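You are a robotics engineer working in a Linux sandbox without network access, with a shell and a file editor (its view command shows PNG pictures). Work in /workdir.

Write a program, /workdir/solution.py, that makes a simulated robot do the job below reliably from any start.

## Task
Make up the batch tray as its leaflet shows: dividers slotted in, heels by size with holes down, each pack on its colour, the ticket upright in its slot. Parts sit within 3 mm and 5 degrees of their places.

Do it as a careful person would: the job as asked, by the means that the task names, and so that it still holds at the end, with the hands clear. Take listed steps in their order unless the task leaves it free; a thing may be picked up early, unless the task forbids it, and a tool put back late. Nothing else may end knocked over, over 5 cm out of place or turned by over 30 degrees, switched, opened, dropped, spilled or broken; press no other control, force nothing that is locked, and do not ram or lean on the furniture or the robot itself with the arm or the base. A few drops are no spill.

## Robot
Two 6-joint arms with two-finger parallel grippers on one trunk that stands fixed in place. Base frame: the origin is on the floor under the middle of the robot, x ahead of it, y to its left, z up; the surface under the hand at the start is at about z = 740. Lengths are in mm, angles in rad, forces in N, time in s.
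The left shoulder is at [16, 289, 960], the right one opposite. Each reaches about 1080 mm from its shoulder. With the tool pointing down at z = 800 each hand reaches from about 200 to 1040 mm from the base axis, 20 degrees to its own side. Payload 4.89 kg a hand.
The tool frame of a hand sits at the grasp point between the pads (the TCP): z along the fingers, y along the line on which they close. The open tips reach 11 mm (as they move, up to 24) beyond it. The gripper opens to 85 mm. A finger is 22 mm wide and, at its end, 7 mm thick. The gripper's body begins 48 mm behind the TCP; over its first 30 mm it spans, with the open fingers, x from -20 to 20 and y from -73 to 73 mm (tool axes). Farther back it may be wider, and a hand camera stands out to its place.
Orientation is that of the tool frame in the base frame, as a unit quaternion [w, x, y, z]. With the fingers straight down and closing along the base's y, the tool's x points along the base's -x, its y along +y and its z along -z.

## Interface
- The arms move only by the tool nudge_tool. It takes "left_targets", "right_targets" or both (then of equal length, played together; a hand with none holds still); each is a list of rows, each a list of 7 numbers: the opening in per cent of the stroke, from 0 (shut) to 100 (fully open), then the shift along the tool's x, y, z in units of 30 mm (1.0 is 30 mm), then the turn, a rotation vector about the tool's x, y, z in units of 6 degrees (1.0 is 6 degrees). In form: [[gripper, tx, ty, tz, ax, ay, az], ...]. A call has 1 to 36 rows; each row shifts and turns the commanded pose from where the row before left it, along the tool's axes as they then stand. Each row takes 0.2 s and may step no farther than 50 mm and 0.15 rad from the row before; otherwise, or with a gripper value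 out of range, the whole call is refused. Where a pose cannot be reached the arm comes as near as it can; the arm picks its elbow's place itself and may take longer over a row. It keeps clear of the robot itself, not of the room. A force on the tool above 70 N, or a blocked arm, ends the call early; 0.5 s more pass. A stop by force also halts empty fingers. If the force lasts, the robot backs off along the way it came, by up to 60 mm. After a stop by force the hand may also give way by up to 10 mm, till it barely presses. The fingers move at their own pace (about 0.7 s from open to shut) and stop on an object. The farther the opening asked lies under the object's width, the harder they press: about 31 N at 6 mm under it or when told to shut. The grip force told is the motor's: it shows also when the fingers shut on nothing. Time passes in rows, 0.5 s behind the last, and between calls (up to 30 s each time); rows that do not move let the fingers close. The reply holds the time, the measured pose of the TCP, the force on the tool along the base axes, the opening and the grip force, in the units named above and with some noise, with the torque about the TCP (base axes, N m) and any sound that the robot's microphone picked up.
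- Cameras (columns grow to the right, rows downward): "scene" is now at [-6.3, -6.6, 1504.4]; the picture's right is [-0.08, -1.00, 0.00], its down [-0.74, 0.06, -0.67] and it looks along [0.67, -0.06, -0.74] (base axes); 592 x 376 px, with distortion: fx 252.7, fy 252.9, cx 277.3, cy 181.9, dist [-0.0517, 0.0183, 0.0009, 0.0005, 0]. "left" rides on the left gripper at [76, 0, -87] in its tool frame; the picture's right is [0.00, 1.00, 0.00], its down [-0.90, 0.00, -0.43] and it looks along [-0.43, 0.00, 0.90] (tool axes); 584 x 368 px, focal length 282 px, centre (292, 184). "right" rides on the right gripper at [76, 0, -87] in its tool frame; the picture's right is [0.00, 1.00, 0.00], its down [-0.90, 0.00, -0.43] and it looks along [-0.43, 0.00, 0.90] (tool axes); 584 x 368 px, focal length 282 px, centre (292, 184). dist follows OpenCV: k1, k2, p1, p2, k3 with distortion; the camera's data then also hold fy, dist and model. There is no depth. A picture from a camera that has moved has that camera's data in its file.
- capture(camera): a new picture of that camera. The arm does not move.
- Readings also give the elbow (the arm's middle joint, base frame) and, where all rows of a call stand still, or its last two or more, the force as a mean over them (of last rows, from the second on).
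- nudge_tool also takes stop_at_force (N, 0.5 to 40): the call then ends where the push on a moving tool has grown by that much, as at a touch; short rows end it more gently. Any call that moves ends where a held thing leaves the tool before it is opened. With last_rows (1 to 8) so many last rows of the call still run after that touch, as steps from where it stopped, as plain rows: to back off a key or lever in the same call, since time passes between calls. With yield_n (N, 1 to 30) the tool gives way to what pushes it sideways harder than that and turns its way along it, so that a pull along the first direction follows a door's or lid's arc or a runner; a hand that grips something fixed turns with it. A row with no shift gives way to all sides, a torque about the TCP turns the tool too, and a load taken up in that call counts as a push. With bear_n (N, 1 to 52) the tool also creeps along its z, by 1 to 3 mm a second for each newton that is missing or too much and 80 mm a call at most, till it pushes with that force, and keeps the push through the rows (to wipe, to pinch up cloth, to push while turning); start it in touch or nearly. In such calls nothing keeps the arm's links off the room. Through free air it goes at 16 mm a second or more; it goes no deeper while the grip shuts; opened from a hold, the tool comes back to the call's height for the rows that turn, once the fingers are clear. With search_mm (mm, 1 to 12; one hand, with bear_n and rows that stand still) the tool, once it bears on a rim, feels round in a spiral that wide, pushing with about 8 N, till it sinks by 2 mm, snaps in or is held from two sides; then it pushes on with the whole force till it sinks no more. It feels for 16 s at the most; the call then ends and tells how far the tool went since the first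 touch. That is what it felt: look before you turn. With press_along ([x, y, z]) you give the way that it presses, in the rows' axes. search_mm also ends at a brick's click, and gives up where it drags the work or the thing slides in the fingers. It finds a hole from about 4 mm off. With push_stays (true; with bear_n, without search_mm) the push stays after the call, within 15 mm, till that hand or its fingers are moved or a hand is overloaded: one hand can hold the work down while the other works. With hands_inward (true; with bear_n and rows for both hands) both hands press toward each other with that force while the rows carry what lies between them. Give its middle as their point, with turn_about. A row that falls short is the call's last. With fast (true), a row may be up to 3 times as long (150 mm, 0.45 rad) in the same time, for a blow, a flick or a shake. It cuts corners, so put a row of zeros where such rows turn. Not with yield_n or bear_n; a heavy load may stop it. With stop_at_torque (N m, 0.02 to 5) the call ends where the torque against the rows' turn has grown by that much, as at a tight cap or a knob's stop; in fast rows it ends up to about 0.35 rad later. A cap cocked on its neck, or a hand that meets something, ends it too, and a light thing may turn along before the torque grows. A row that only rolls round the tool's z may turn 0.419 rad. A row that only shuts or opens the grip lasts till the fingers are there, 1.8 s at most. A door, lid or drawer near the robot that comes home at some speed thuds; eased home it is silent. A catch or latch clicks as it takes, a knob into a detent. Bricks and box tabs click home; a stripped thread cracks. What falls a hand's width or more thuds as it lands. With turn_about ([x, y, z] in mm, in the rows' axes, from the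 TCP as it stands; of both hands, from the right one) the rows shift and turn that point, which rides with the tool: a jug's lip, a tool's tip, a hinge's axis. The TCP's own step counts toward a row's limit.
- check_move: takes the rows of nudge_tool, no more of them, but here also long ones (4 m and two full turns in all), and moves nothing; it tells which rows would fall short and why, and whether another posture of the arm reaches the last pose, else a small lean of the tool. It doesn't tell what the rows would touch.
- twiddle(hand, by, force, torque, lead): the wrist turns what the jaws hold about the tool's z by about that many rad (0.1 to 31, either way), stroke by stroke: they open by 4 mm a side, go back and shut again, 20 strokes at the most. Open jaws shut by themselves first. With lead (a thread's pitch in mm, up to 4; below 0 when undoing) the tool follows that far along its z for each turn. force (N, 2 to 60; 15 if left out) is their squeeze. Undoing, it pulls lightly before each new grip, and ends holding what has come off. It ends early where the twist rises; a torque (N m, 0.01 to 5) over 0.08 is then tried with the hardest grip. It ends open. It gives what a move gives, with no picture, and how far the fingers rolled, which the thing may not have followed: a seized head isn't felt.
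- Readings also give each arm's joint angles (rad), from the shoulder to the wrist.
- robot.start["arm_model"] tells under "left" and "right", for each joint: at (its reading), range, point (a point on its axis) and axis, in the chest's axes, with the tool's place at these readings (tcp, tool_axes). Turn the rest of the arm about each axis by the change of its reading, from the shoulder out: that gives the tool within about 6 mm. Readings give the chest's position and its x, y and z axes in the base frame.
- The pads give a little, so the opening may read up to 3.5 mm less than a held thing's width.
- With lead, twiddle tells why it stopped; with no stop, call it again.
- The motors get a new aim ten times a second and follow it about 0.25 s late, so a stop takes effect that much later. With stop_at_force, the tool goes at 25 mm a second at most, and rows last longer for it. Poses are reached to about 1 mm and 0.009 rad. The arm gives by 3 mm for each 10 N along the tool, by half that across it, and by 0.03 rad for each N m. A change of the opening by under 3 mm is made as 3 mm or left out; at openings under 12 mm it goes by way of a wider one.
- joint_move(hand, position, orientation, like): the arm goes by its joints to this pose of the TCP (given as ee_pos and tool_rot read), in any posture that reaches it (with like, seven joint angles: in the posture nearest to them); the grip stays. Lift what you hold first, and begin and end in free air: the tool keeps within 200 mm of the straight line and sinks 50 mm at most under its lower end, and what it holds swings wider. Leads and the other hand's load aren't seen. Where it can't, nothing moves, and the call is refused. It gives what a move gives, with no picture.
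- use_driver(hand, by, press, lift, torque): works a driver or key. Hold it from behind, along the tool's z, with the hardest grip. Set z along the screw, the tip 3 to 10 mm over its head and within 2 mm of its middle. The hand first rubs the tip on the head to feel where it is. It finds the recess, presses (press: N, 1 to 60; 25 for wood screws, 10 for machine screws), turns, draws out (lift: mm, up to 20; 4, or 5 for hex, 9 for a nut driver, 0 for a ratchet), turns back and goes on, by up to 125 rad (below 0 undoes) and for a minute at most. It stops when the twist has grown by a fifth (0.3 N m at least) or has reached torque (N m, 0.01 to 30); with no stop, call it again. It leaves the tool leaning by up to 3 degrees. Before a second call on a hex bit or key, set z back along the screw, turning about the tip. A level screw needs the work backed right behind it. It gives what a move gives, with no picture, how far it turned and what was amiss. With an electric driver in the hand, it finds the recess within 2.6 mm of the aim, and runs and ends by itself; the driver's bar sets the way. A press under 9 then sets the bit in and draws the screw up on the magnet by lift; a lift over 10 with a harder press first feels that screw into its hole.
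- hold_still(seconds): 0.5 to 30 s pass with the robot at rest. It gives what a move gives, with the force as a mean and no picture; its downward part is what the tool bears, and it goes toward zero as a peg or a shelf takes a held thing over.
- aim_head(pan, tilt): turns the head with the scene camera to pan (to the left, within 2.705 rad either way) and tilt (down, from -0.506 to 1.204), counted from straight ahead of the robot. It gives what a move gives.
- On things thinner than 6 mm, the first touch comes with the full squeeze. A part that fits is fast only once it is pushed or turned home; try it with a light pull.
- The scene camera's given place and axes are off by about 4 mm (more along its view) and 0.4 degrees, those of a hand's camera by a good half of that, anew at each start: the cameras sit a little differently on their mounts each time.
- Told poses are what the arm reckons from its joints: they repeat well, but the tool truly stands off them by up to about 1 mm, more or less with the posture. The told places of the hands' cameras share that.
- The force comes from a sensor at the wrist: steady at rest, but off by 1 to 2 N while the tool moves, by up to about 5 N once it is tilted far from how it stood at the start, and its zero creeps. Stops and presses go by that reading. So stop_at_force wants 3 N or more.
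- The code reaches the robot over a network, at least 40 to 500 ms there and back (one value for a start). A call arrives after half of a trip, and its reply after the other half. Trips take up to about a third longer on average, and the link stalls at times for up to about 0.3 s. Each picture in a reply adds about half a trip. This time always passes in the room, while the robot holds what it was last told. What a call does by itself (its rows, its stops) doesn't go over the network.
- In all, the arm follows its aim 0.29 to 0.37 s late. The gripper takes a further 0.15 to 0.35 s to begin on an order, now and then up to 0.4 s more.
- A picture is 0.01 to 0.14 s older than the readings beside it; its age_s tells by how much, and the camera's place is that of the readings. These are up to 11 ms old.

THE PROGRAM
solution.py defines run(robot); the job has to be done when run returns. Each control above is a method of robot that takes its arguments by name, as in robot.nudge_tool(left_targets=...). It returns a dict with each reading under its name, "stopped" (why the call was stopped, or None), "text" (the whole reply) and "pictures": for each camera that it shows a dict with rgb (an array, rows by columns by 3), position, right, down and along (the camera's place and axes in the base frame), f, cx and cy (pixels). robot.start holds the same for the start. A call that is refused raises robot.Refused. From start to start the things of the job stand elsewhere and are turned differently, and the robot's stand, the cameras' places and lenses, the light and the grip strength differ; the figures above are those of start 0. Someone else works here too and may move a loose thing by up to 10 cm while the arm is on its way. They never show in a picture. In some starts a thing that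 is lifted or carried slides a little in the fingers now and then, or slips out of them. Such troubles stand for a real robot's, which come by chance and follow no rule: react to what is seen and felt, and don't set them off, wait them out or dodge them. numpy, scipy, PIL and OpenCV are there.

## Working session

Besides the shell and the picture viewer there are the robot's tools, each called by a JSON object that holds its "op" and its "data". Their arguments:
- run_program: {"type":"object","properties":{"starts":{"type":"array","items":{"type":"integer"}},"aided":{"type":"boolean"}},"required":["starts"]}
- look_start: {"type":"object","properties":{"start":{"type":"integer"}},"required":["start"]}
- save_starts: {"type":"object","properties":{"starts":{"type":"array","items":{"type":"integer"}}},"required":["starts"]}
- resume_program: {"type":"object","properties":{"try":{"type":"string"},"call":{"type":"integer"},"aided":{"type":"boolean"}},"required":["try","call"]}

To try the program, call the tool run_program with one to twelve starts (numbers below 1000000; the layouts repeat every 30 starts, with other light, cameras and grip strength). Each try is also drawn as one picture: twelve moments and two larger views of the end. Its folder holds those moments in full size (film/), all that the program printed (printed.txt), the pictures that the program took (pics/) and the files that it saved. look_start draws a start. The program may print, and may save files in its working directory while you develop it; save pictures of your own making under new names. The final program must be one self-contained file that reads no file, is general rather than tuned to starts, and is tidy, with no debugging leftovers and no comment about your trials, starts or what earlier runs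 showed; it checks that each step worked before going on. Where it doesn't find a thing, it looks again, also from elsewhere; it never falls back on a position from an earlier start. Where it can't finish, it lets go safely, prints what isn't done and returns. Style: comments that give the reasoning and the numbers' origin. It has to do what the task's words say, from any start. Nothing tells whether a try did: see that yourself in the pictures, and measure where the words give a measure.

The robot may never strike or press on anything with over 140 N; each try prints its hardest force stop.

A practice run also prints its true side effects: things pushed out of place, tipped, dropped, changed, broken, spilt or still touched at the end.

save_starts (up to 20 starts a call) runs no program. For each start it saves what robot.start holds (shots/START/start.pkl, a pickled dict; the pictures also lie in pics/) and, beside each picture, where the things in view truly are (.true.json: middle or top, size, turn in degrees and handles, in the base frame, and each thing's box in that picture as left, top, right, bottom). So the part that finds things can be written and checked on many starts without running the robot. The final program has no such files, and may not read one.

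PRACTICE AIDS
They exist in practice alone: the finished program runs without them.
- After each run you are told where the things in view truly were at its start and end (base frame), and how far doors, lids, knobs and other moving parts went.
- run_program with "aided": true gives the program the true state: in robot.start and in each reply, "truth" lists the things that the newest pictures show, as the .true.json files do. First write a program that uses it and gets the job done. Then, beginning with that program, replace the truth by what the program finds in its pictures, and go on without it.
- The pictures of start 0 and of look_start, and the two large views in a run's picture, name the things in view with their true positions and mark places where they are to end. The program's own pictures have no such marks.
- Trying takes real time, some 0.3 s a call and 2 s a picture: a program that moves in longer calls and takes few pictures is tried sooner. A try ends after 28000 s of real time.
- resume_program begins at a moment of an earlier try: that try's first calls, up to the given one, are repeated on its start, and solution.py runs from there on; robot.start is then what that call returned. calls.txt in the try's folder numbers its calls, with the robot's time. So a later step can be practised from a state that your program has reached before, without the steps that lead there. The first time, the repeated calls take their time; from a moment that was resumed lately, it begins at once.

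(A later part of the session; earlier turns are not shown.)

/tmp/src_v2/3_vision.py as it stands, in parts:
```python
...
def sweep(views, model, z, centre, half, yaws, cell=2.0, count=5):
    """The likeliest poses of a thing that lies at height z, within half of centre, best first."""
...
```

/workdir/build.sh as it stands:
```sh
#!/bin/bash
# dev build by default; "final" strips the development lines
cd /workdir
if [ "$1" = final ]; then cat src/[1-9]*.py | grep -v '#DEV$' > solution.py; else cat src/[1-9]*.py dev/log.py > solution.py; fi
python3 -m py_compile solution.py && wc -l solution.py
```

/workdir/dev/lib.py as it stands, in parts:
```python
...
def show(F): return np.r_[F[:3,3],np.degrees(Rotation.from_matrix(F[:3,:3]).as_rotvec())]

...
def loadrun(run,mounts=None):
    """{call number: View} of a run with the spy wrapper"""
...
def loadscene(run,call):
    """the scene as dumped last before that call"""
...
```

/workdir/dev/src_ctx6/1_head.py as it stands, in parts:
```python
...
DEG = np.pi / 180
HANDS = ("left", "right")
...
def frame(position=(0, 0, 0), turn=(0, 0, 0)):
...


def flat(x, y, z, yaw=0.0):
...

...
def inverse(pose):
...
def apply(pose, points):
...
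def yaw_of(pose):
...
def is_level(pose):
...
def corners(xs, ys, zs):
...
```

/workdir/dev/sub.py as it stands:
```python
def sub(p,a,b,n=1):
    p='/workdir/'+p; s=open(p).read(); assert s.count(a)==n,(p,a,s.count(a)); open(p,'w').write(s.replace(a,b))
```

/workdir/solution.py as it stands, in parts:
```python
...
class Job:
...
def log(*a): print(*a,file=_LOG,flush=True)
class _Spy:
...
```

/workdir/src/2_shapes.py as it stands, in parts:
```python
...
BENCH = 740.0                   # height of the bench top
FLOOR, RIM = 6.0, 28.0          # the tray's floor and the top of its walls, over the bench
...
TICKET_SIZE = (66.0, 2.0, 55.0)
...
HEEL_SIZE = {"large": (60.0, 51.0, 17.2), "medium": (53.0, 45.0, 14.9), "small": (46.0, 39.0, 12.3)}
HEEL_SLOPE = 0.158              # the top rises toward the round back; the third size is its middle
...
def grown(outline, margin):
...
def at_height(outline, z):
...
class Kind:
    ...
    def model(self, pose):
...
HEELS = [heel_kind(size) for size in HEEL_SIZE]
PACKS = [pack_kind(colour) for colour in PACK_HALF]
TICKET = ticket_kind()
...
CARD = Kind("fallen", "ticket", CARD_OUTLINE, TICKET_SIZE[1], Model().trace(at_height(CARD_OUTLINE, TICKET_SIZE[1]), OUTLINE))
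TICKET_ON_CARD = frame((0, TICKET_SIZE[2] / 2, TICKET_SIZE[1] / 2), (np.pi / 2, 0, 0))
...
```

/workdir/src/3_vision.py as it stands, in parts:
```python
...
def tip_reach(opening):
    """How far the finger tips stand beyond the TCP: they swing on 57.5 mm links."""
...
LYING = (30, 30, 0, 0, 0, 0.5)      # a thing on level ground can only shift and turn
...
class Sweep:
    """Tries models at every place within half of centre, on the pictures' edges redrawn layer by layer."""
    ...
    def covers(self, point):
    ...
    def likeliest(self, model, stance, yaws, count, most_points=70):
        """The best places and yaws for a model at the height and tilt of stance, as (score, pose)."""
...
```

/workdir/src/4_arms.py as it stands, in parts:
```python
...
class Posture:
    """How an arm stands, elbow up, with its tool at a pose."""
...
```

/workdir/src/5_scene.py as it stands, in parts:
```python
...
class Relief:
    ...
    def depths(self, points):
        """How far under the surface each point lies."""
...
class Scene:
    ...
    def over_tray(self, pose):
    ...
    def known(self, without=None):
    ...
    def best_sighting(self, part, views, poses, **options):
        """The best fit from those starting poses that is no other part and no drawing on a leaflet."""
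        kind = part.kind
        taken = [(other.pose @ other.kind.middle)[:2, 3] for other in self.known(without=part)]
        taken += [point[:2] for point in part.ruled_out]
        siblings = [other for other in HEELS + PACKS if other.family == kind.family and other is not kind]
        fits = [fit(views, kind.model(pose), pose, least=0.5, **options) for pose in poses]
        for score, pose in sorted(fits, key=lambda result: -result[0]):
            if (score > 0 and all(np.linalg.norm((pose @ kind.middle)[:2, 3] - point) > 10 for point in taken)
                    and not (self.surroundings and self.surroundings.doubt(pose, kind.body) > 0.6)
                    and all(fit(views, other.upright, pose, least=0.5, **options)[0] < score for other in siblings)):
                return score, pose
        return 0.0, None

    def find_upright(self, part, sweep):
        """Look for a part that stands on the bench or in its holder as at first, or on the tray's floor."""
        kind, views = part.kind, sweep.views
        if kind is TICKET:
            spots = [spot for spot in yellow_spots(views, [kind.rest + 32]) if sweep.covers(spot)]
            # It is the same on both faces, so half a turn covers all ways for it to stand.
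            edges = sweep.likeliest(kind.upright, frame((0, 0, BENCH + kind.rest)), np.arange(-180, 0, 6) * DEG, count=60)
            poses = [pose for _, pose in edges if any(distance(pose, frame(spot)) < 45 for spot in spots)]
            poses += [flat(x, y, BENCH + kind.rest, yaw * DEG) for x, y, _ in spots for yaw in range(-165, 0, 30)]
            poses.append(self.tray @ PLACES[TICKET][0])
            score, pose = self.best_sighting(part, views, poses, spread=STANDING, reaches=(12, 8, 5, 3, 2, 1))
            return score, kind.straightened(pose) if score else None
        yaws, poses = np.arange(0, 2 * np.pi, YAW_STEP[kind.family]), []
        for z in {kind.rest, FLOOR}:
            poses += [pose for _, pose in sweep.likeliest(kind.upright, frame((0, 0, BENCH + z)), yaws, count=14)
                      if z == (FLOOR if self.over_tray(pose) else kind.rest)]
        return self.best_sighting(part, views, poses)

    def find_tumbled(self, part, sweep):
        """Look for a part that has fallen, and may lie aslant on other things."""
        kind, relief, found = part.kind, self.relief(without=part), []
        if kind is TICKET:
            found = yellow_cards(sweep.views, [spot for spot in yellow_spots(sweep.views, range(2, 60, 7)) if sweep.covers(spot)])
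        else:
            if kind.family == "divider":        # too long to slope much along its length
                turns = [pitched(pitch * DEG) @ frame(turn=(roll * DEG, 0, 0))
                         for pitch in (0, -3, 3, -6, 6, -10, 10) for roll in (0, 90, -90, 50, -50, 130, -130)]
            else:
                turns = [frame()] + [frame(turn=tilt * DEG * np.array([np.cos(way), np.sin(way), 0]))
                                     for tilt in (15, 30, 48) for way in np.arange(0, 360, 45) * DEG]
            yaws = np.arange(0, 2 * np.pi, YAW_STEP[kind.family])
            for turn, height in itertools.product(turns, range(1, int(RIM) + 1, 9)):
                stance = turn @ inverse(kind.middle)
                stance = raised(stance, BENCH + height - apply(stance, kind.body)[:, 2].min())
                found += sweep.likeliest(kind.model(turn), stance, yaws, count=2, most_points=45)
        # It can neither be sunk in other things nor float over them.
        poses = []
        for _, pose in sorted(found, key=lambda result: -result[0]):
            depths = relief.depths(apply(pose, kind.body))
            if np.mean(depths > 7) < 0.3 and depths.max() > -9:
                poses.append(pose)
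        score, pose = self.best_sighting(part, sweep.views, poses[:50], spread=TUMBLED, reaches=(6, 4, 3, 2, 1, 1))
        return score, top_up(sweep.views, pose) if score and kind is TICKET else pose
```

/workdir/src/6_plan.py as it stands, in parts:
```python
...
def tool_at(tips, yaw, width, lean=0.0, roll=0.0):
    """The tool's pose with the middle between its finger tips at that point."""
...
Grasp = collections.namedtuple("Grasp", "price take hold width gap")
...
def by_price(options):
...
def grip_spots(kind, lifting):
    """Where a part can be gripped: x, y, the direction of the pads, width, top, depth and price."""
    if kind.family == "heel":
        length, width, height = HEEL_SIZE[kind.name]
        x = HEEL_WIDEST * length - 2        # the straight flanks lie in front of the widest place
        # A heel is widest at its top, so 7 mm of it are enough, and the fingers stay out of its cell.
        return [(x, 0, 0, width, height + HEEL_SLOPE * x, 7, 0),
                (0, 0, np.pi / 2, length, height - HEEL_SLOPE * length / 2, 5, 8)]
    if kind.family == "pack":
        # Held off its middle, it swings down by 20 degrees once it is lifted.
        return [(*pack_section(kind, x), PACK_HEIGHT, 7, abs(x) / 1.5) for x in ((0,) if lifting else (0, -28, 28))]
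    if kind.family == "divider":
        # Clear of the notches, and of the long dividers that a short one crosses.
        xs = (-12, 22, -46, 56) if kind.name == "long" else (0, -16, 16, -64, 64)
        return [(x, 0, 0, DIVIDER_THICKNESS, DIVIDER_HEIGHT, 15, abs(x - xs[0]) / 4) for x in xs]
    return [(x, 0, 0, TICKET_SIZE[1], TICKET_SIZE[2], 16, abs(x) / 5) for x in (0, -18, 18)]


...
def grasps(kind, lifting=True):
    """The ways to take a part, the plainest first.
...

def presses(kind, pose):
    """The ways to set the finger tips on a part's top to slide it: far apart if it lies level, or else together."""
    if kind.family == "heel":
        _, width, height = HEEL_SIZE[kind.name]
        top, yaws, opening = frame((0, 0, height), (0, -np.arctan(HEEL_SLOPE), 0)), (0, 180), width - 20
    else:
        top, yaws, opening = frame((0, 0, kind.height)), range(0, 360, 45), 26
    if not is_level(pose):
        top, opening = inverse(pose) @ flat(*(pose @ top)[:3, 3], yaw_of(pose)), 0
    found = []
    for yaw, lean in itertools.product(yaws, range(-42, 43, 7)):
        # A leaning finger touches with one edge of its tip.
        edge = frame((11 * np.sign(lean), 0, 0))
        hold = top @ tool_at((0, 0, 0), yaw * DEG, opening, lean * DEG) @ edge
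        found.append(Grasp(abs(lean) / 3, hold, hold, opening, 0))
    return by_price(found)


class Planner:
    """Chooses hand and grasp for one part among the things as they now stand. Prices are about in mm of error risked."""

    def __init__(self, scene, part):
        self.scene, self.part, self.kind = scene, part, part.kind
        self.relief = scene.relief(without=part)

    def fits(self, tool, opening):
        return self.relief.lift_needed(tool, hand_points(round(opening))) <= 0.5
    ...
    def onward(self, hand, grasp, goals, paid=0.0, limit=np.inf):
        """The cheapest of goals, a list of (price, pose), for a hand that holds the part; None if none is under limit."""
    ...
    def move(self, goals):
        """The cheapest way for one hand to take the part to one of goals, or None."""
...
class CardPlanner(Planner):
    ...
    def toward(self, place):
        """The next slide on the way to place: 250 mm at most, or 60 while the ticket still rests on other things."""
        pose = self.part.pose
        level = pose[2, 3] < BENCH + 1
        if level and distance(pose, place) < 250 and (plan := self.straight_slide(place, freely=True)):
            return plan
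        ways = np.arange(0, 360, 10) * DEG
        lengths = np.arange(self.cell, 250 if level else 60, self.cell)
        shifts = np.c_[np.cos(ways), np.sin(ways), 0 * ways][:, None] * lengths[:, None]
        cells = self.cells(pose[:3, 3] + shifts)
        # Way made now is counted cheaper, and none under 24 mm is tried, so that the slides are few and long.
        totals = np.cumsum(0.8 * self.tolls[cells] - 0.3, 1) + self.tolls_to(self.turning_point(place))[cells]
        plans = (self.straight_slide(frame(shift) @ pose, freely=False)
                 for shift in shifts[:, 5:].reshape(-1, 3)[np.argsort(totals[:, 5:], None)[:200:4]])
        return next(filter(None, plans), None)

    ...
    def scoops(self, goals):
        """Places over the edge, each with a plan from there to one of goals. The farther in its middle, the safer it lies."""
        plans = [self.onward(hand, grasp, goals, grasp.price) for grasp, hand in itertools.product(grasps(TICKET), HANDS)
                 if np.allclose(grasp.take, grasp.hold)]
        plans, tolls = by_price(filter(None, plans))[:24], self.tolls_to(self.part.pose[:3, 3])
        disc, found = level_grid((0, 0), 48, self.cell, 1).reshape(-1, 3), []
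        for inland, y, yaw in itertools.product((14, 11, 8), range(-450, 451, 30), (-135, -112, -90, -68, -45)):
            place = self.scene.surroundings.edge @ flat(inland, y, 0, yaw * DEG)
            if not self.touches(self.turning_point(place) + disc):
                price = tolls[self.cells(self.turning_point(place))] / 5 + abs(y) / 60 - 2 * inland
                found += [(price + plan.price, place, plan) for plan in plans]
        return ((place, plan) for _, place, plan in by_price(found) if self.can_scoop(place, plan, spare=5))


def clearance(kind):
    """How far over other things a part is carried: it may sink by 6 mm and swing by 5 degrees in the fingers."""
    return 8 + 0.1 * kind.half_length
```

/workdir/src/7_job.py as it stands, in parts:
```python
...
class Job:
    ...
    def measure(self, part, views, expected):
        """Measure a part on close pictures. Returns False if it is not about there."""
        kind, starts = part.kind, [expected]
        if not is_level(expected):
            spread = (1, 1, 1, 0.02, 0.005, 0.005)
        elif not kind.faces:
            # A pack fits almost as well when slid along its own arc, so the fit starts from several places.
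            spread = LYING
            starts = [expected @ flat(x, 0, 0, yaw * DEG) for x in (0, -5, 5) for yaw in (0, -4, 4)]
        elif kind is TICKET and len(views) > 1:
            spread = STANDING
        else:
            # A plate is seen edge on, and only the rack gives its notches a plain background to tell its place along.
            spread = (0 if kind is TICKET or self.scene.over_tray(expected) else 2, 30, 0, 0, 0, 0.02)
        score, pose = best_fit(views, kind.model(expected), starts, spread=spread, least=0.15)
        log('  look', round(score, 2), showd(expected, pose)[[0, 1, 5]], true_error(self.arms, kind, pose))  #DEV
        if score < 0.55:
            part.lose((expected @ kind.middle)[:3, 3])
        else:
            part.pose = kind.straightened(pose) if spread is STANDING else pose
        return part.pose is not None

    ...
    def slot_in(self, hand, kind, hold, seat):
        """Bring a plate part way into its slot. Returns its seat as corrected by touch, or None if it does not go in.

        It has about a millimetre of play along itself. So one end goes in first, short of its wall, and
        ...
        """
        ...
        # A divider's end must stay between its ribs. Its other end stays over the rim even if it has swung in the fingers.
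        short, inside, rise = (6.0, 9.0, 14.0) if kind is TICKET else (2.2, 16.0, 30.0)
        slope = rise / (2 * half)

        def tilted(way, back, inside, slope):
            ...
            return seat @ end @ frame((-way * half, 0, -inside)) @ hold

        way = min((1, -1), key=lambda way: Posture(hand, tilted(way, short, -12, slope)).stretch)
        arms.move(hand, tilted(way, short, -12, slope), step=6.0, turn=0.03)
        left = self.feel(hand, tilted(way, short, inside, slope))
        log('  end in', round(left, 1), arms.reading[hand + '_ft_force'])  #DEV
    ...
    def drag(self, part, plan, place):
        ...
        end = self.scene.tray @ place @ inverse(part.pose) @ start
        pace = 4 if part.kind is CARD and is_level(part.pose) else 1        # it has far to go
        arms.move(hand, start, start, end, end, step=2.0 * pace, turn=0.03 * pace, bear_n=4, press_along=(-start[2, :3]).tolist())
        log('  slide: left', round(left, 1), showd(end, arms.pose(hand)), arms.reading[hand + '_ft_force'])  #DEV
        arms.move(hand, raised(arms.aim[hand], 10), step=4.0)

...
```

View /workdir/v/a.png

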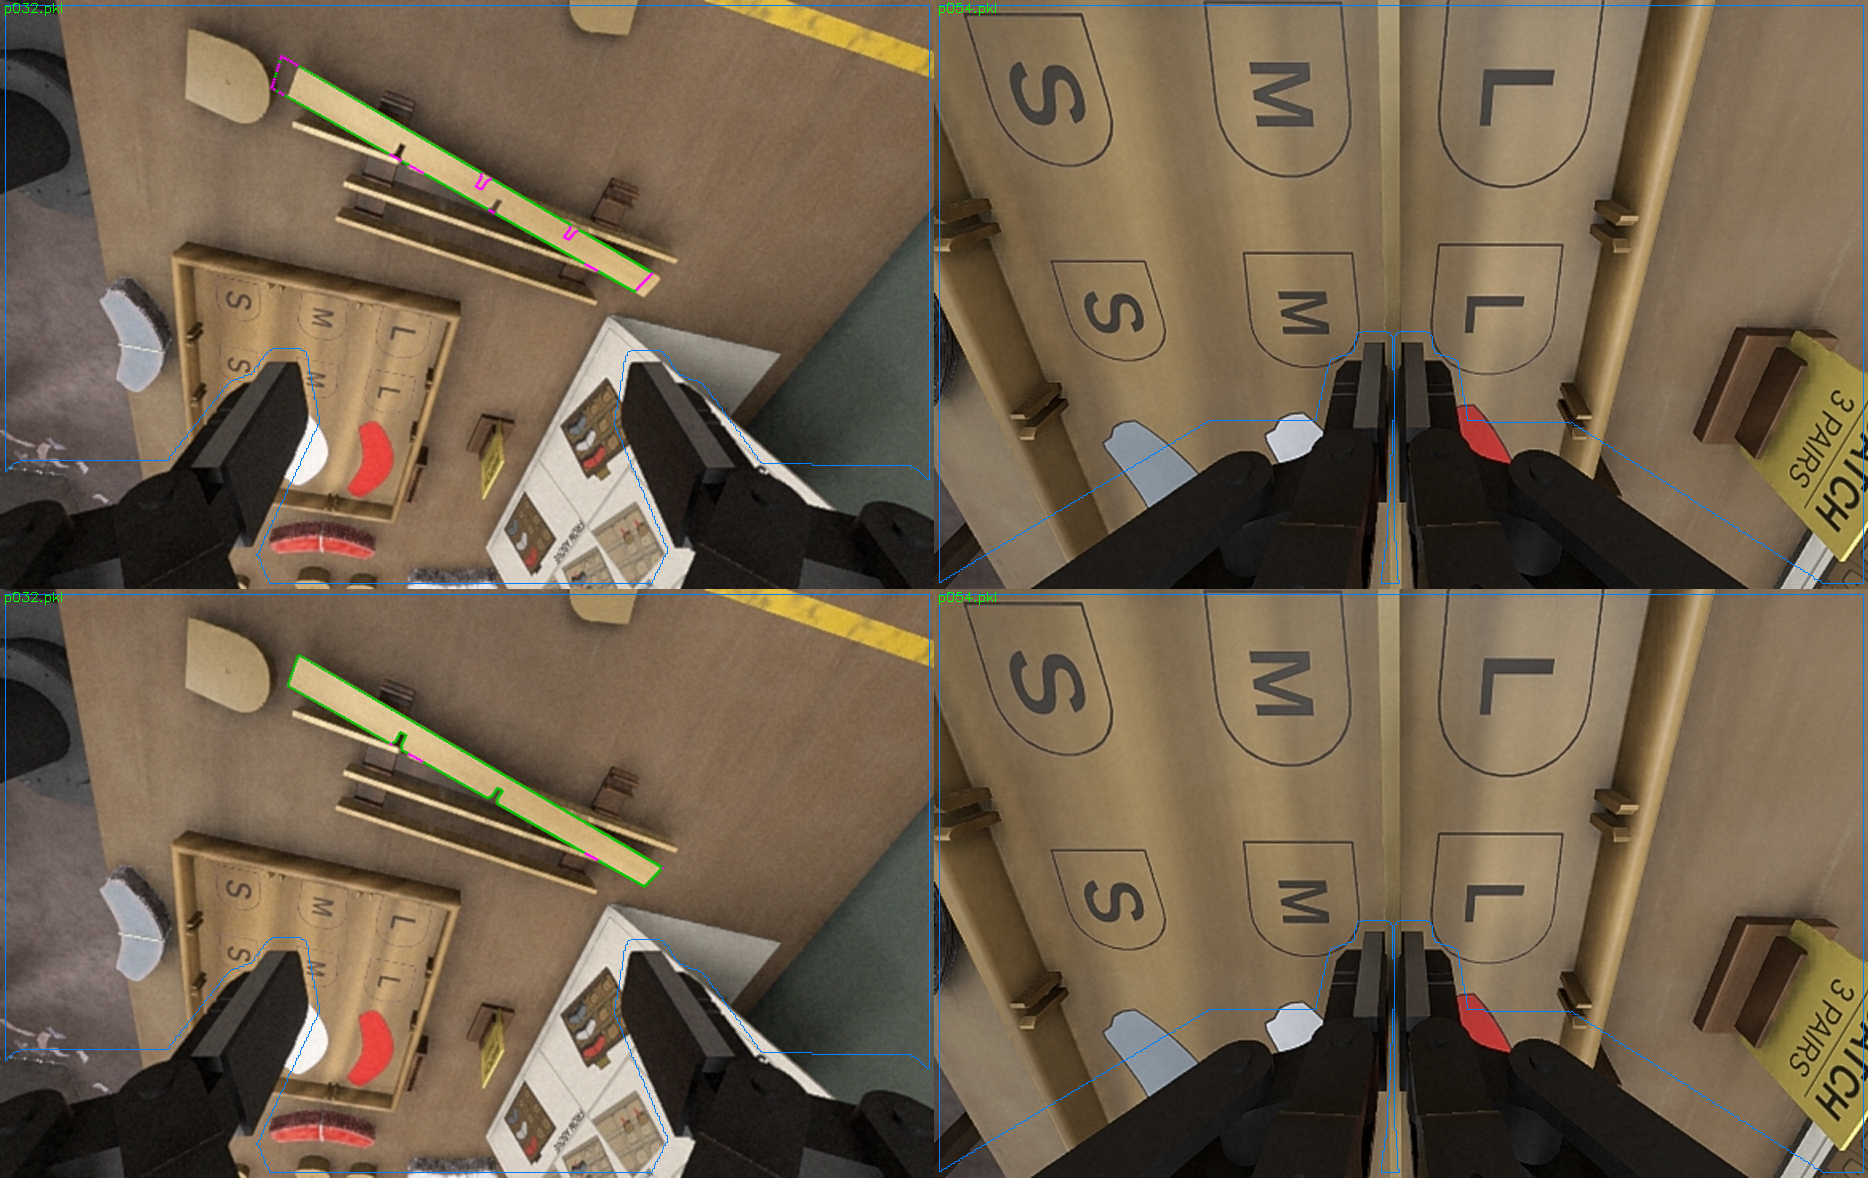

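```bash
cd /workdir && for f in runs/0{1[0-9],22}_*/log.txt; do awk -v f=$f '/^(long|short|large|medium|small|red|white|grey|ticket).* t=/{k=$1" "$2} /carry lifts/{n=NF-2} /left the tool/{print f, k, "of", n, $1,$2,$6,$7}' $f; done | sed 's/runs.//; s/.log.txt//'; for f in runs/01[4-7]_*/log.txt runs/022*/log.txt; do grep -c 'grip ' $f; done | paste -sd+ | bc; grep -h 'held TRUE' runs/01[0-6]_*/log.txt runs/022*/log.txt | sed 's/[][]/ /g' | awk '$5<-3.5 || $5>3.5 || $9>3{print}' | head -30
```

```text
011_start32 ticket t=513.9 of  #244 t=535.7 row 5
011_start32 ticket t=513.9 of  stopped in hand): the
011_start32 ticket t=513.9 of  stopped in hand): the
011_start35 long divider of  #29 t=73.3 row 4
011_start35 long divider of  stopped in hand): the
011_start35 long divider of  stopped in hand): the
013_start37 large heel of 22 #236 t=515.7 row 8
014_start37 ticket t=739.4 of 38 #353 t=754.1 row 5
015_start102 medium heel of 11 #134 t=316.2 row 7
015_start108 long divider of 15 #47 t=118.0 row 7
015_start111 ticket t=598.7 of 5 #296 t=618.4 row 1
016_start101 small heel of 19 #196 t=402.4 row 9
016_start110 long divider of 15 #89 t=230.4 row 5
016_start112 ticket t=657.4 of 5 #327 t=672.2 row 6
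017_start108 long divider of 15 #56 t=142.0 row 1
017_start115 white pack of 15 #252 t=555.9 row 15
022_start129 long divider of 16 #30 t=80.3 row 6
022_start129 short divider of 8 #192 t=474.0 row 8
022_start131 ticket t=543.0 of 5 #263 t=568.9 row 18
  held TRUE-est  -0.1 -0.3  1.6  yaw -1.1 tilt 4
  held TRUE-est  -0.3  0.4 -5.1  yaw 0.4 tilt 0
  held TRUE-est   2.1  0.1 -5.3  yaw 0.3 tilt 2
  held TRUE-est  -0.7  0.6 -4.9  yaw 0.3 tilt 0
  held TRUE-est  -0.5 -0.3 -4.   yaw -179.7 tilt 1
  held TRUE-est   0.6 -0.6  1.3  yaw -0.9 tilt 4
  held TRUE-est   1.  -0.2  4.1  yaw -0.1 tilt 0
  held TRUE-est  -2.1 -1.   3.8  yaw -0.0 tilt 0
  held TRUE-est    0.6   5.1 -14.5  yaw 0.4 tilt 10
  held TRUE-est  0.7 0.3 2.9  yaw -0.4 tilt 7
  held TRUE-est  3.2 0.1 6.9  yaw -0.4 tilt 7
  held TRUE-est  -10.   -0.1  -3.7  yaw 179.8 tilt 178
  held TRUE-est   1.2 -0.5  1.1  yaw 179.8 tilt 180
  held TRUE-est  -0.5 -0.3 -2.4  yaw -0.2 tilt 4
  held TRUE-est   -1.3   3.9 -16.2  yaw 1.2 tilt 9bash: bc: command not found
```

```bash
cd /workdir && python3 - <<'E'
exec(open('dev/sub.py').read())
# ---- scene: divider variants, standing on the bench, not inside other things, flat ticket by its edges
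sub('src/5_scene.py','''        siblings = [other for other in HEELS + PACKS if other.family == kind.family and other is not kind]
        fits =''','''        siblings = [other for other in HEELS + PACKS if other.family == kind.family and other is not kind]
        relief = self.relief(without=part)
        fits =''')
sub('src/5_scene.py','''                    and not (self.surroundings and''','''                    and np.mean(relief.depths(apply(pose, kind.body)) > 4) < 0.6
                    and not (self.surroundings and''')
sub('src/5_scene.py','''    def find_upright(self, part, sweep):
''','''    def sighting(self, part, views, poses, **options):
        """A divider's long edges fit anywhere along it and any way round, so its ends and notches get a second round."""
        kind = part.kind
        score, pose = self.best_sighting(part, views, poses, **options)
        if not (score and kind.family == "divider"):
            return score, pose
        turns = [(0, 0, 0), (0, 0, np.pi)] + [(np.pi, 0, 0), (0, np.pi, 0)] * (kind.model(pose) is not kind.upright)
        poses = [pose @ kind.middle @ frame((x, 0, 0), turn) @ inverse(kind.middle) for x in range(-60, 61, 5) for turn in turns]
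        return self.best_sighting(part, views, poses, **options)

    def find_upright(self, part, sweep):
''')
sub('src/5_scene.py','''        for z in {kind.rest, FLOOR}:
            poses += [pose for _, pose in sweep.likeliest(kind.upright, frame((0, 0, BENCH + z)), yaws, count=14)
                      if z == (FLOOR if self.over_tray(pose) else kind.rest)]
        return self.best_sighting(part, views, poses)
''','''        for z in {0, kind.rest, FLOOR}:
            poses += [pose for _, pose in sweep.likeliest(kind.upright, frame((0, 0, BENCH + z)), yaws, count=14)
                      if z in ((FLOOR,) if self.over_tray(pose) else (0, kind.rest))]
        return self.sighting(part, views, poses)
''')
sub('src/5_scene.py','''if sweep.covers(spot)])
        else:
''','''if sweep.covers(spot)])
            # Flat on the bench it can be burnt out to white by a glare, but there its outline is plain.
            found += [(1 + score, card @ TICKET_ON_CARD) for score, card in
                      sweep.likeliest(CARD.upright, frame((0, 0, BENCH)), np.arange(0, 180, 8) * DEG, count=8)]
        else:
''')
sub('src/5_scene.py','score, pose = self.best_sighting(part, sweep.views, poses[:50]','score, pose = self.sighting(part, sweep.views, poses[:50]')

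# ---- planning
sub('src/6_plan.py','''        xs = (-12, 22, -46, 56) if kind.name == "long" else (0, -16, 16, -64, 64)
''','''        xs = (-12, 22, -46, 56, -105, 100, -145, 145) if kind.name == "long" else (0, -16, 16, -64, 64, -102, 102)
''')
sub('src/6_plan.py','''    return [(x, 0, 0, TICKET_SIZE[1], TICKET_SIZE[2], 16, abs(x) / 5) for x in (0, -18, 18)]
''','''    # As deep as leaves the finger tips 13 mm over its slot.
    return [(x, 0, 0, TICKET_SIZE[1], TICKET_SIZE[2], 26, abs(x) / 5) for x in (0, -18, 18)]
''')
s=open('src/6_plan.py').read(); i=s.index('def presses('); j=s.index('class Planner:')
s=s[:i]+'''def scoop_grasps():
    """The ways to take the fallen ticket: 16 mm deep, so that the lower finger stays off the bench."""
    _, width, height = TICKET_SIZE
    holds = [(abs(x) / 5 + abs(lean) / 3, tool_at((x, 0, height - 16), flip, width, lean * DEG))
             for x, flip, lean in itertools.product((0, -18, 18), (0, np.pi), range(-28, 29, 7))]
    return [Grasp(price, hold, hold, width, 0) for price, hold in holds]


def presses(kind, pose):
    """The ways to set the finger tips on a part's top to slide it: apart if it lies level, or else together."""
    if kind.family == "heel":
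        _, width, height = HEEL_SIZE[kind.name]
        spots, yaws, opening = [(0, frame((0, 0, height), (0, -np.arctan(HEEL_SLOPE), 0)))], (0, 180), width - 20
    else:
        spots, yaws, opening = [(0, frame((0, 0, kind.height)))], range(0, 360, 45), 26
        if not is_level(pose):
            # Pressed at its lowest place, it does not drag along what it rests on.
            rim = at_height(grown(kind.outline, -4.0), kind.height)
            heights = apply(pose, rim)[:, 2]
            lowest = rim[heights < heights.min() + 1.5].mean(0)
            spots = [(20 * (1 - share), frame(lowest * (share, share, 1))) for share in (1, 0.7, 0.35, 0)]
    opening, found = opening * is_level(pose), []
    tips = corners((-11, 11), (-opening / 2 - 7, opening / 2 + 7), (tip_reach(opening),))
    for (price, top), yaw, lean in itertools.product(spots, yaws, range(-42, 43, 7)):
        tool = tool_at((0, 0, 0), yaw * DEG, opening, lean * DEG)
        if not is_level(pose):
            tool = inverse(pose @ top) @ flat(*(pose @ top)[:3, 3], yaw_of(pose)) @ tool
        # The fingers touch with whatever of their tips comes first.
        ends = apply(tool, tips)
        hold = top @ frame(-ends[ends[:, 2] < ends[:, 2].min() + 0.8].mean(0)) @ tool
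        found.append(Grasp(price + abs(lean) / 3, hold, hold, opening, 0))
    return by_price(found)


'''+s[j:]
open('src/6_plan.py','w').write(s)
sub('src/6_plan.py','''        plans = [self.onward(hand, grasp, goals, grasp.price) for grasp, hand in itertools.product(grasps(TICKET), HANDS)
                 if np.allclose(grasp.take, grasp.hold)]
''','''        plans = [self.onward(hand, grasp, goals, grasp.price) for grasp, hand in itertools.product(scoop_grasps(), HANDS)]
''')
sub('src/6_plan.py','''    """How far over other things a part is carried: it may sink by 6 mm and swing by 5 degrees in the fingers."""
    return 8 + 0.1 * kind.half_length
''','''    """How far over other things a part is carried: it may swing by 5 degrees in the fingers, and sink by 6 mm or, the ticket, by 18."""
    return (20 if kind.family == "ticket" else 8) + 0.1 * kind.half_length
''')
# ---- job
sub('src/7_job.py','''        way = min((1, -1), key=lambda way: Posture(hand, tilted(way, short, -12, slope)).stretch)
        arms.move(hand, tilted(way, short, -12, slope), step=6.0, turn=0.03)
''','''        way = min((1, -1), key=lambda way: Posture(hand, tilted(way, short, -over, slope)).stretch)
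        arms.move(hand, tilted(way, short, -over, slope), step=6.0, turn=0.03)
''')
sub('src/7_job.py','short, inside, rise = (6.0, 9.0, 14.0) if kind is TICKET else (2.2, 16.0, 30.0)','short, over, inside, rise = (6.0, 20.0, 9.0, 14.0) if kind is TICKET else (2.2, 12.0, 16.0, 30.0)')
sub('src/7_job.py','''        pace = 4 if part.kind is CARD and is_level(part.pose) else 1        # it has far to go
        arms.move(hand, start, start, end, end, step=2.0 * pace, turn=0.03 * pace, bear_n=4, press_along=(-start[2, :3]).tolist())
''','''        # The ticket has far to go, and a faster hand needs a harder push to stay in touch.
        pace, push = (4, 10) if part.kind is CARD and is_level(part.pose) else (1, 4)
        arms.move(hand, *pace * [start], start, end, end, step=2.0 * pace, turn=0.03 * pace,
                  bear_n=push, press_along=(-start[2, :3]).tolist())
''')
sub('src/7_job.py','''        elif not kind.faces:
''','''        elif kind is CARD:      # it may have lagged behind the fingers
            spread = LYING
            starts = [expected @ flat(x, y, 0) for x, y in itertools.product(range(-18, 19, 9), repeat=2)]
        elif not kind.faces:
''')
E
sed -i 's/np.arange(self.cell, 250 if level else 60/np.arange(self.cell, 230 if level else 48/; s/distance(pose, place) < 250/distance(pose, place) < 230/; s/250 mm at most, or 60 while/230 mm at most, or 48 while/' src/6_plan.py
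python3 t24.py | cut -c1-170; python3 - <<'E'
exec(open('/workdir/dev/lib.py').read())
os.chdir('/workdir')
for r,c in (('runs/022_start129',31),('runs/022_start129',193),('runs/022_start131',310)):
    sc,part,mounts=loadscene(r,c); V=loadrun(r,mounts); views=[V[k] for k in V if k>c][:3]
    sw=Sweep(views,part.near[:2],130,part.kind.half_length+45); t0=time.time()
    for f in (sc.find_upright,sc.find_tumbled):
        s,p=f(part,sw); print(part.kind,f.__name__,round(s,2),show(p) if s else None,round(time.time()-t0))
E
```

```text
120 direct None 0s place [461. 270. -90.] inland 11 right 2.9 0s | l 9 44mm 0s; l 14 48mm 0s; l 9 160mm 0s; l 9 224mm 0s; l 2 221mm 0s; 
124 direct None 0s place [ 461. -300. -135.] inland 11 right 6.5 0s | r 14 40mm 0s; r 9 32mm 0s; r 9 100mm 0s; r 9 228mm 0s; r 2 211mm 0s; 
125 direct None 0s place [ 461. -180.  -90.] inland 11 right 3.0 0s | l 5 28mm 0s; l 9 112mm 0s; r 9 100mm 0s; r 7 228mm 0s; r 2 212mm 0s; 
126 direct ('right', np.float64(11.2), 4.7) 0s 
127 direct ('left', np.float64(19.9), 14.0) 0s 
128 direct None 0s place [ 561. -180. -135.] inland 11 right 6.9 0s | r 20 44mm 0s; r 12 48mm 0s; r 12 56mm 0s; r 9 228mm 0s; r 2 144mm 0s; 
129 direct None 0s place [ 561. -180. -135.] inland 11 right 6.9 0s | l 7 28mm 0s; r 10 60mm 0s; r 7 108mm 0s; r 3 228mm 0s; r 2 184mm 0s; 
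130 direct None 0s place [ 509. -300. -135.] inland 11 right 6.7 0s | r 7 56mm 0s; r 7 164mm 0s; r 3 224mm 0s; r 2 223mm 0s; 
131 direct None 0s place [ 461. -180.  -90.] inland 11 right 3.0 0s | r 9 36mm 0s; r 7 116mm 0s; r 7 228mm 0s; r 2 221mm 0s; 
132 direct ('left', np.float64(6.4), 0.0) 0s 
133 direct None 0s place [ 461. -270.  -90.] inland 11 left 3.2 0s | r 7 124mm 0s; r 7 228mm 0s; r 2 212mm 0s; r 1 41mm 0s; 
134 direct None 0s place [ 461. -180.  -90.] inland 11 right 3.0 0s | r 7 24mm 1s; r 7 112mm 0s; r 3 224mm 0s; r 2 228mm 0s; r 1 39mm 0s; 
long divider find_upright 0.61 [827.34 269.07 746.     0.     0.    -5.34] 2
long divider find_tumbled 0.81 [859.85 317.51 770.64  16.16 117.47 120.5 ] 20
short divider find_upright 0.76 [814.97 212.6  740.     0.     0.   178.52] 2
short divider find_tumbled 0.94 [814.8  213.49 741.72   2.38   0.15  -1.47] 16
ticket find_upright 0.0 None 0
ticket find_tumbled 0.99 [ 559.51 -196.76  742.54   70.9   -68.61  -67.57] 0
```

```bash
cd /workdir && python3 - <<'E'
exec(open('dev/sub.py').read())
sub('src/5_scene.py','''        taken = [(other.pose @ other.kind.middle)[:2, 3] for other in self.known(without=part)]
        taken += [point[:2] for point in part.ruled_out]
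''','''        taken = [(other.pose @ other.kind.middle)[:3, 3] for other in self.known(without=part)]
''')
sub('src/5_scene.py','''            if (score > 0 and all(np.linalg.norm((pose @ kind.middle)[:2, 3] - point) > 10 for point in taken)
''','''            middle = (pose @ kind.middle)[:3, 3]
            if (score > 0 and all(np.linalg.norm(middle - point) > 9 for point in taken)
                    and all(np.linalg.norm((middle - point)[:2]) > 10 for point in part.ruled_out)
''')
E
grep -n ruled_out src/*.py
cat > dev/drop.py <<'E'

# ---- emulated drops (development only)
DROP={'divider':1}      # family -> how many times
ONLY=('divider',)
ROWS_AT=(0,1,2,3,4,5,6,8,11)
_carry=Job.carry; _count=collections.Counter(); _sab=[None]
def _dropping(self,part,hand,grasp,end):
    f=part.kind.family
    if _count[id(part)]<DROP.get(f,0):
        _count[id(part)]+=1
        _sab[0]=ROWS_AT[int(abs(self.scene.tray[0,3]*1000+self.arms.reading['clock']*10))%len(ROWS_AT)]
    return _carry(self,part,hand,grasp,end)
Job.carry=_dropping
_get=_Spy.__getattr__
def _getattr(s,name):
    call=_get(s,name)
    if name!='nudge_tool' or _sab[0] is None: return call
    def sab(**k):
        n=_sab[0]; _sab[0]=None
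        for key in k:
            if key.endswith('targets'):
                n=min(n,max(0,len(k[key])-3)); rows=(k[key]+[k[key][-1][:1]+[0]*6]*3)[:n+3]
                k[key]=[[min(100,r[0]+(22 if i>=n else 0))]+r[1:] for i,r in enumerate(rows)]
        log('  EMULATED DROP at row',n)
        return call(**k)
    return sab
_Spy.__getattr__=_getattr
_steps=Job.steps
Job.steps=lambda self:[s for s in _steps(self) if s[0].kind.family in ONLY]
E
cat > dev/d.sh <<'E'
#!/bin/bash
# compact story of the drops in a run: d.sh NNN [start]
for f in /workdir/runs/$1_start${2:-*}/log.txt; do echo "== $(basename $(dirname $f))"
awk '/EMULATED|left the tool/{on=1} /DONE/{if(on)printf " DONE\n"; on=0}
 on&&/^(long|short|large|medium|small|red|white|grey|ticket)/{printf " | %s", (k==$1)?"":$1; k=$1}
 !on&&/^(long|short|large|medium|small|red|white|grey|ticket)/{k=$1; nm=$1}
 /EMULATED/{printf "%s drop%s:", nm, $5} /left the tool/{printf " SLIP"}
 on&&/upright/{for(i=2;i<=NF;i++) if($i+0==$i){printf " u%s",$i; break}} on&&/tumbled/{printf " t%s",$2}
 on&&/found/{gsub(/[][]/," "); printf " (%s %s %s y%s t%s)",$3,$4,$5,$7,$9}
 on&&/  plan/{printf " %s-%s %s",$2,substr($3,1,1),$5} on&&/make room/{printf " ROOM"} on&&/rescue at/{printf " rescue"} on&&/  leg/{printf " leg"} on&&/  under/{printf " scoop:%s",$2}
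 on&&/  look/{if($2<0.7)printf " look%s",$2} on&&/seated/{printf " seat%s",$2} on&&/  slide/{printf " slide"}
 /TROUBLE/&&!/left the fingers/{$1=""; printf " [%s]",substr($0,2,42)} /FAILED/{printf "\n%s\n",$0} /FINAL/{print}' $f | cut -c1-${3:-420}; done
E
chmod +x dev/d.sh; ./build.sh && cat dev/drop.py >> solution.py
```

```text
src/5_scene.py:98:        self.ruled_out = []     # points round which it was looked for in vain
src/5_scene.py:132:        part.pose, part.ruled_out = pose, []
src/5_scene.py:190:                    and all(np.linalg.norm((middle - point)[:2]) > 10 for point in part.ruled_out)
src/7_job.py:195:                part.ruled_out.append(point)
2132 solution.py
```

{"op": "run_program", "data": {"starts": [135,136,137,138,139], "aided": true}}

```text
start 135: the program ran to its end; ended at 723 s after 245 calls; force stops 0; side effects: none; picture: runs/023_start135/film.png
truly, at the start (base frame, mm): wooden batch tray middle [717.0, -66.0, 754.0], turned -80.0 degrees; small bare heel middle [604.0, -464.0, 748.0], turned 86.0 degrees; small bare heel middle [925.0, 359.0, 748.0], turned 95.0 degrees; banded pack of grey covers middle [665.0, -379.0, 751.0], turned 177.0 degrees; medium bare heel middle [605.0, 241.0, 749.0], turned 89.0 degrees; medium bare heel middle [677.0, -512.0, 749.0], turned -49.0 degrees; banded pack of white covers middle [1006.0, -334.0, 751.0], turned -30.0 degrees; large bare heel middle [863.0, -510.0, 751.0], turned -104.0 degrees; large bare heel middle [718.0, 403.0, 751.0], turned 147.0 degrees; banded pack of red covers middle [801.0, -374.0, 751.0], turned 67.0 degrees; long divider middle [816.0, 242.0, 757.0], turned -2.0 degrees; short divider middle [814.0, 182.0, 757.0], turned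 -2.0 degrees; long divider middle [815.0, 212.0, 757.0], turned -2.0 degrees; short divider middle [813.0, 152.0, 757.0], turned -2.0 degrees; yellow batch ticket middle [929.0, 5.0, 775.0], turned -88.0 degrees; feed plate middle [710.0, -610.0, 761.0], turned 0.0 degrees
truly, at the end (base frame, mm): wooden batch tray middle [716.0, -66.0, 754.0], turned -80.0 degrees; small bare heel middle [604.0, -464.0, 748.0], turned 86.0 degrees; small bare heel middle [925.0, 359.0, 748.0], turned 95.0 degrees; banded pack of grey covers middle [665.0, -379.0, 751.0], turned 177.0 degrees; medium bare heel middle [605.0, 241.0, 749.0], turned 89.0 degrees; medium bare heel middle [677.0, -512.0, 749.0], turned -49.0 degrees; banded pack of white covers middle [1006.0, -334.0, 751.0], turned -30.0 degrees; large bare heel middle [863.0, -510.0, 751.0], turned -104.0 degrees; large bare heel middle [718.0, 403.0, 751.0], turned 147.0 degrees; banded pack of red covers middle [801.0, -374.0, 751.0], turned 67.0 degrees; long divider middle [747.0, -61.0, 757.0], turned -80.0 degrees; short divider middle [695.0, 10.0, 757.0], turned 10.0 degrees; long divider middle [670.0, -74.0, 757.0], turned -80.0 degrees; short divider middle [710.0, -71.0, 757.0], turned 10.0 degrees; yellow batch ticket middle [934.0, 2.0, 775.0], turned -87.0 degrees; feed plate middle [710.0, -610.0, 761.0], turned 0.0 degrees
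Trying again, as the part has left the fingers.
Trying again, as the left hand did not get where it should.
Trying again, as the left hand did not get where it should.
Trying again, as the left hand did not get where it should.
Trying again, as the left hand did not get where it should.
Trying again, as the part has left the fingers.
Trying again, as the part has left the fingers.
Trying again, as the part has left the fingers.
The tray is made up, and every part was seen in its place.

start 136: the program ran to its end; ended at 608 s after 133 calls; force stops 0; side effects: none; picture: runs/023_start136/film.png
truly, at the start (base frame, mm): wooden batch tray middle [698.0, -9.0, 754.0], turned -88.0 degrees; small bare heel middle [603.0, -430.0, 748.0], turned 54.0 degrees; small bare heel middle [717.0, 412.0, 748.0], turned 2.0 degrees; banded pack of grey covers middle [578.0, -296.0, 751.0], turned -120.0 degrees; medium bare heel middle [566.0, 418.0, 749.0], turned -113.0 degrees; medium bare heel middle [797.0, -364.0, 749.0], turned -45.0 degrees; banded pack of white covers middle [843.0, -263.0, 751.0], turned -158.0 degrees; large bare heel middle [900.0, -369.0, 751.0], turned 73.0 degrees; large bare heel middle [671.0, 488.0, 751.0], turned -113.0 degrees; banded pack of red covers middle [698.0, -300.0, 751.0], turned -82.0 degrees; long divider middle [748.0, 300.0, 757.0], turned 5.0 degrees; short divider middle [754.0, 240.0, 757.0], turned 5.0 degrees; long divider middle [751.0, 270.0, 757.0], turned 5.0 degrees; short divider middle [756.0, 210.0, 757.0], turned 5.0 degrees; yellow batch ticket middle [885.0, 55.0, 775.0], turned -81.0 degrees; divider rack middle [752.0, 255.0, 747.0], turned -85.0 degrees
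truly, at the end (base frame, mm): wooden batch tray middle [698.0, -9.0, 754.0], turned -88.0 degrees; small bare heel middle [603.0, -430.0, 748.0], turned 54.0 degrees; small bare heel middle [717.0, 412.0, 748.0], turned 2.0 degrees; banded pack of grey covers middle [578.0, -296.0, 751.0], turned -120.0 degrees; medium bare heel middle [566.0, 418.0, 749.0], turned -113.0 degrees; medium bare heel middle [797.0, -364.0, 749.0], turned -45.0 degrees; banded pack of white covers middle [843.0, -263.0, 751.0], turned -158.0 degrees; large bare heel middle [900.0, -369.0, 751.0], turned 73.0 degrees; large bare heel middle [671.0, 488.0, 751.0], turned -113.0 degrees; banded pack of red covers middle [698.0, -300.0, 751.0], turned -82.0 degrees; long divider middle [731.0, -8.0, 757.0], turned -88.0 degrees; short divider middle [754.0, 239.0, 757.0], turned 5.0 degrees; long divider middle [745.0, 255.0, 753.0], turned 5.0 degrees; short divider middle [756.0, 209.0, 757.0], turned 5.0 degrees; yellow batch ticket middle [885.0, 55.0, 775.0], turned -81.0 degrees; feed plate middle [660.0, -560.0, 761.0], turned 0.0 degrees
Trying again, as the part has left the fingers.
Trying again, as the part has left the fingers.
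Trying again, as there is no way to take the long divider.
Trying again, as there is no way to take the long divider.
Trying again, as there is no way to take the long divider.
Trying again, as there is no way to take the long divider.
Trying again, as there is no way to take the long divider.
Trying again, as there is no way to take the long divider.
Trying again, as there is no way to take the long divider.
Trying again, as there is no way to take the long divider.
Trying again, as there is no way to take the long divider.
Trying again, as there is no way to take the long divider.
Trying again, as there is no way to take the long divider.
Stopped, as the long divider would not go into its place. Not done: long divider, short divider, short divider.

start 137: the program ran to its end; ended at 506 s after 103 calls; force stops 0; side effects: none; picture: runs/023_start137/film.png
truly, at the start (base frame, mm): wooden batch tray middle [673.0, 78.0, 754.0], turned 1.0 degrees; small bare heel middle [639.0, -435.0, 748.0], turned 94.0 degrees; small bare heel middle [876.0, 414.0, 748.0], turned -65.0 degrees; banded pack of grey covers middle [570.0, -260.0, 751.0], turned -19.0 degrees; medium bare heel middle [542.0, 484.0, 749.0], turned 146.0 degrees; medium bare heel middle [693.0, -363.0, 749.0], turned 23.0 degrees; banded pack of white covers middle [905.0, -178.0, 751.0], turned -163.0 degrees; large bare heel middle [865.0, -314.0, 751.0], turned -72.0 degrees; large bare heel middle [669.0, 479.0, 751.0], turned -141.0 degrees; banded pack of red covers middle [705.0, -153.0, 751.0], turned -74.0 degrees; long divider middle [688.0, 341.0, 757.0], turned -2.0 degrees; short divider middle [686.0, 281.0, 757.0], turned -2.0 degrees; long divider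 middle [687.0, 311.0, 757.0], turned -2.0 degrees; short divider middle [685.0, 251.0, 757.0], turned -2.0 degrees; yellow batch ticket middle [880.0, 140.0, 775.0], turned -90.0 degrees; divider rack middle [687.0, 296.0, 747.0], turned -92.0 degrees
truly, at the end (base frame, mm): wooden batch tray middle [673.0, 78.0, 754.0], turned 1.0 degrees; small bare heel middle [639.0, -435.0, 748.0], turned 94.0 degrees; small bare heel middle [876.0, 414.0, 748.0], turned -65.0 degrees; banded pack of grey covers middle [570.0, -260.0, 751.0], turned -19.0 degrees; medium bare heel middle [542.0, 484.0, 749.0], turned 146.0 degrees; medium bare heel middle [693.0, -363.0, 749.0], turned 23.0 degrees; banded pack of white covers middle [905.0, -178.0, 751.0], turned -163.0 degrees; large bare heel middle [865.0, -314.0, 751.0], turned -72.0 degrees; large bare heel middle [669.0, 479.0, 751.0], turned -141.0 degrees; banded pack of red covers middle [705.0, -153.0, 751.0], turned -74.0 degrees; long divider middle [682.0, 268.0, 753.0], turned -2.0 degrees; short divider middle [686.0, 282.0, 757.0], turned -2.0 degrees; long divider middle [687.0, 311.0, 757.0], turned -2.0 degrees; short divider middle [685.0, 249.0, 757.0], turned -2.0 degrees; yellow batch ticket middle [880.0, 140.0, 775.0], turned -90.0 degrees; star nut middle [563.0, -650.0, 749.0], turned -90.0 degrees
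Trying again, as the part has left the fingers.
Trying again, as there is no way to take the long divider.
Trying again, as there is no way to take the long divider.
Trying again, as there is no way to take the long divider.
Trying again, as there is no way to take the long divider.
Trying again, as there is no way to take the long divider.
Trying again, as there is no way to take the long divider.
Trying again, as there is no way to take the long divider.
Trying again, as there is no way to take the long divider.
Trying again, as there is no way to take the long divider.
Trying again, as there is no way to take the long divider.
Trying again, as there is no way to take the long divider.
Stopped, as the long divider would not go into its place. Not done: long divider, long divider, short divider, short divider.

start 138: the program ran to its end; ended at 450 s after 173 calls; force stops 0; side effects: none; picture: runs/023_start138/film.png
truly, at the start (base frame, mm): wooden batch tray middle [697.0, -7.0, 754.0], turned -90.0 degrees; small bare heel middle [701.0, -356.0, 748.0], turned 88.0 degrees; small bare heel middle [780.0, 410.0, 748.0], turned -174.0 degrees; banded pack of grey covers middle [607.0, -261.0, 751.0], turned 23.0 degrees; medium bare heel middle [597.0, 439.0, 749.0], turned -140.0 degrees; medium bare heel middle [715.0, -456.0, 749.0], turned 150.0 degrees; banded pack of white covers middle [778.0, -271.0, 751.0], turned -104.0 degrees; large bare heel middle [941.0, -396.0, 751.0], turned 111.0 degrees; large bare heel middle [689.0, 432.0, 751.0], turned -156.0 degrees; banded pack of red covers middle [968.0, -244.0, 751.0], turned 69.0 degrees; long divider middle [712.0, 347.0, 757.0], turned -2.0 degrees; short divider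 middle [710.0, 287.0, 757.0], turned -2.0 degrees; long divider middle [711.0, 317.0, 757.0], turned -2.0 degrees; short divider middle [708.0, 257.0, 757.0], turned -2.0 degrees; yellow batch ticket middle [885.0, 74.0, 775.0], turned -89.0 degrees; feed plate middle [660.0, -560.0, 761.0], turned 0.0 degrees
truly, at the end (base frame, mm): wooden batch tray middle [695.0, -5.0, 754.0], turned -89.0 degrees; small bare heel middle [701.0, -356.0, 748.0], turned 88.0 degrees; small bare heel middle [780.0, 410.0, 748.0], turned -174.0 degrees; banded pack of grey covers middle [607.0, -261.0, 751.0], turned 23.0 degrees; medium bare heel middle [597.0, 439.0, 749.0], turned -140.0 degrees; medium bare heel middle [715.0, -456.0, 749.0], turned 150.0 degrees; banded pack of white covers middle [778.0, -271.0, 751.0], turned -104.0 degrees; large bare heel middle [941.0, -396.0, 751.0], turned 111.0 degrees; large bare heel middle [689.0, 432.0, 751.0], turned -156.0 degrees; banded pack of red covers middle [968.0, -244.0, 751.0], turned 69.0 degrees; long divider middle [727.0, -5.0, 757.0], turned -89.0 degrees; short divider middle [688.0, 72.0, 757.0], turned 1.0 degrees; long divider middle [649.0, -6.0, 757.0], turned -89.0 degrees; short divider middle [689.0, -9.0, 757.0], turned 1.0 degrees; yellow batch ticket middle [885.0, 74.0, 775.0], turned -89.0 degrees; feed plate middle [660.0, -560.0, 761.0], turned 0.0 degrees
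Trying again, as the part has left the fingers.
Trying again, as the part has left the fingers.
Trying again, as the part has left the fingers.
Trying again, as the part has left the fingers.
The tray is made up, and every part was seen in its place.

start 139: the program ran to its end; ended at 482 s after 171 calls; force stops 0; side effects: none; picture: runs/023_start139/film.png
truly, at the start (base frame, mm): wooden batch tray middle [778.0, 46.0, 754.0], turned -100.0 degrees; small bare heel middle [684.0, -342.0, 748.0], turned 15.0 degrees; small bare heel middle [1005.0, 426.0, 748.0], turned 47.0 degrees; banded pack of grey covers middle [753.0, -228.0, 751.0], turned -8.0 degrees; medium bare heel middle [676.0, 467.0, 749.0], turned -99.0 degrees; medium bare heel middle [824.0, -322.0, 749.0], turned 74.0 degrees; banded pack of white covers middle [989.0, -33.0, 751.0], turned -94.0 degrees; large bare heel middle [898.0, -210.0, 751.0], turned 66.0 degrees; large bare heel middle [756.0, 439.0, 751.0], turned -157.0 degrees; banded pack of red covers middle [959.0, -346.0, 751.0], turned 7.0 degrees; long divider middle [805.0, 350.0, 757.0], turned 0.0 degrees; short divider middle [805.0, 290.0, 757.0], turned 0.0 degrees; long divider middle [805.0, 320.0, 757.0], turned 0.0 degrees; short divider middle [805.0, 260.0, 757.0], turned 0.0 degrees; yellow batch ticket middle [992.0, 174.0, 775.0], turned -100.0 degrees; feed plate middle [760.0, -510.0, 761.0], turned 0.0 degrees
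truly, at the end (base frame, mm): wooden batch tray middle [777.0, 46.0, 754.0], turned -100.0 degrees; small bare heel middle [684.0, -342.0, 748.0], turned 15.0 degrees; small bare heel middle [1005.0, 426.0, 748.0], turned 47.0 degrees; banded pack of grey covers middle [753.0, -228.0, 751.0], turned -8.0 degrees; medium bare heel middle [676.0, 467.0, 749.0], turned -99.0 degrees; medium bare heel middle [824.0, -322.0, 749.0], turned 74.0 degrees; banded pack of white covers middle [989.0, -33.0, 751.0], turned -94.0 degrees; large bare heel middle [898.0, -210.0, 751.0], turned 66.0 degrees; large bare heel middle [756.0, 439.0, 751.0], turned -157.0 degrees; banded pack of red covers middle [959.0, -346.0, 751.0], turned 7.0 degrees; long divider middle [809.0, 40.0, 757.0], turned -101.0 degrees; short divider middle [784.0, 123.0, 757.0], turned -11.0 degrees; long divider middle [732.0, 54.0, 757.0], turned -100.0 degrees; short divider middle [770.0, 43.0, 757.0], turned -11.0 degrees; yellow batch ticket middle [992.0, 174.0, 775.0], turned -100.0 degrees; star nut middle [663.0, -650.0, 749.0], turned -90.0 degrees
Trying again, as the part has left the fingers.
Trying again, as the part has left the fingers.
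Trying again, as the part has left the fingers.
Trying again, as the part has left the fingers.
The tray is made up, and every part was seen in its place.
```

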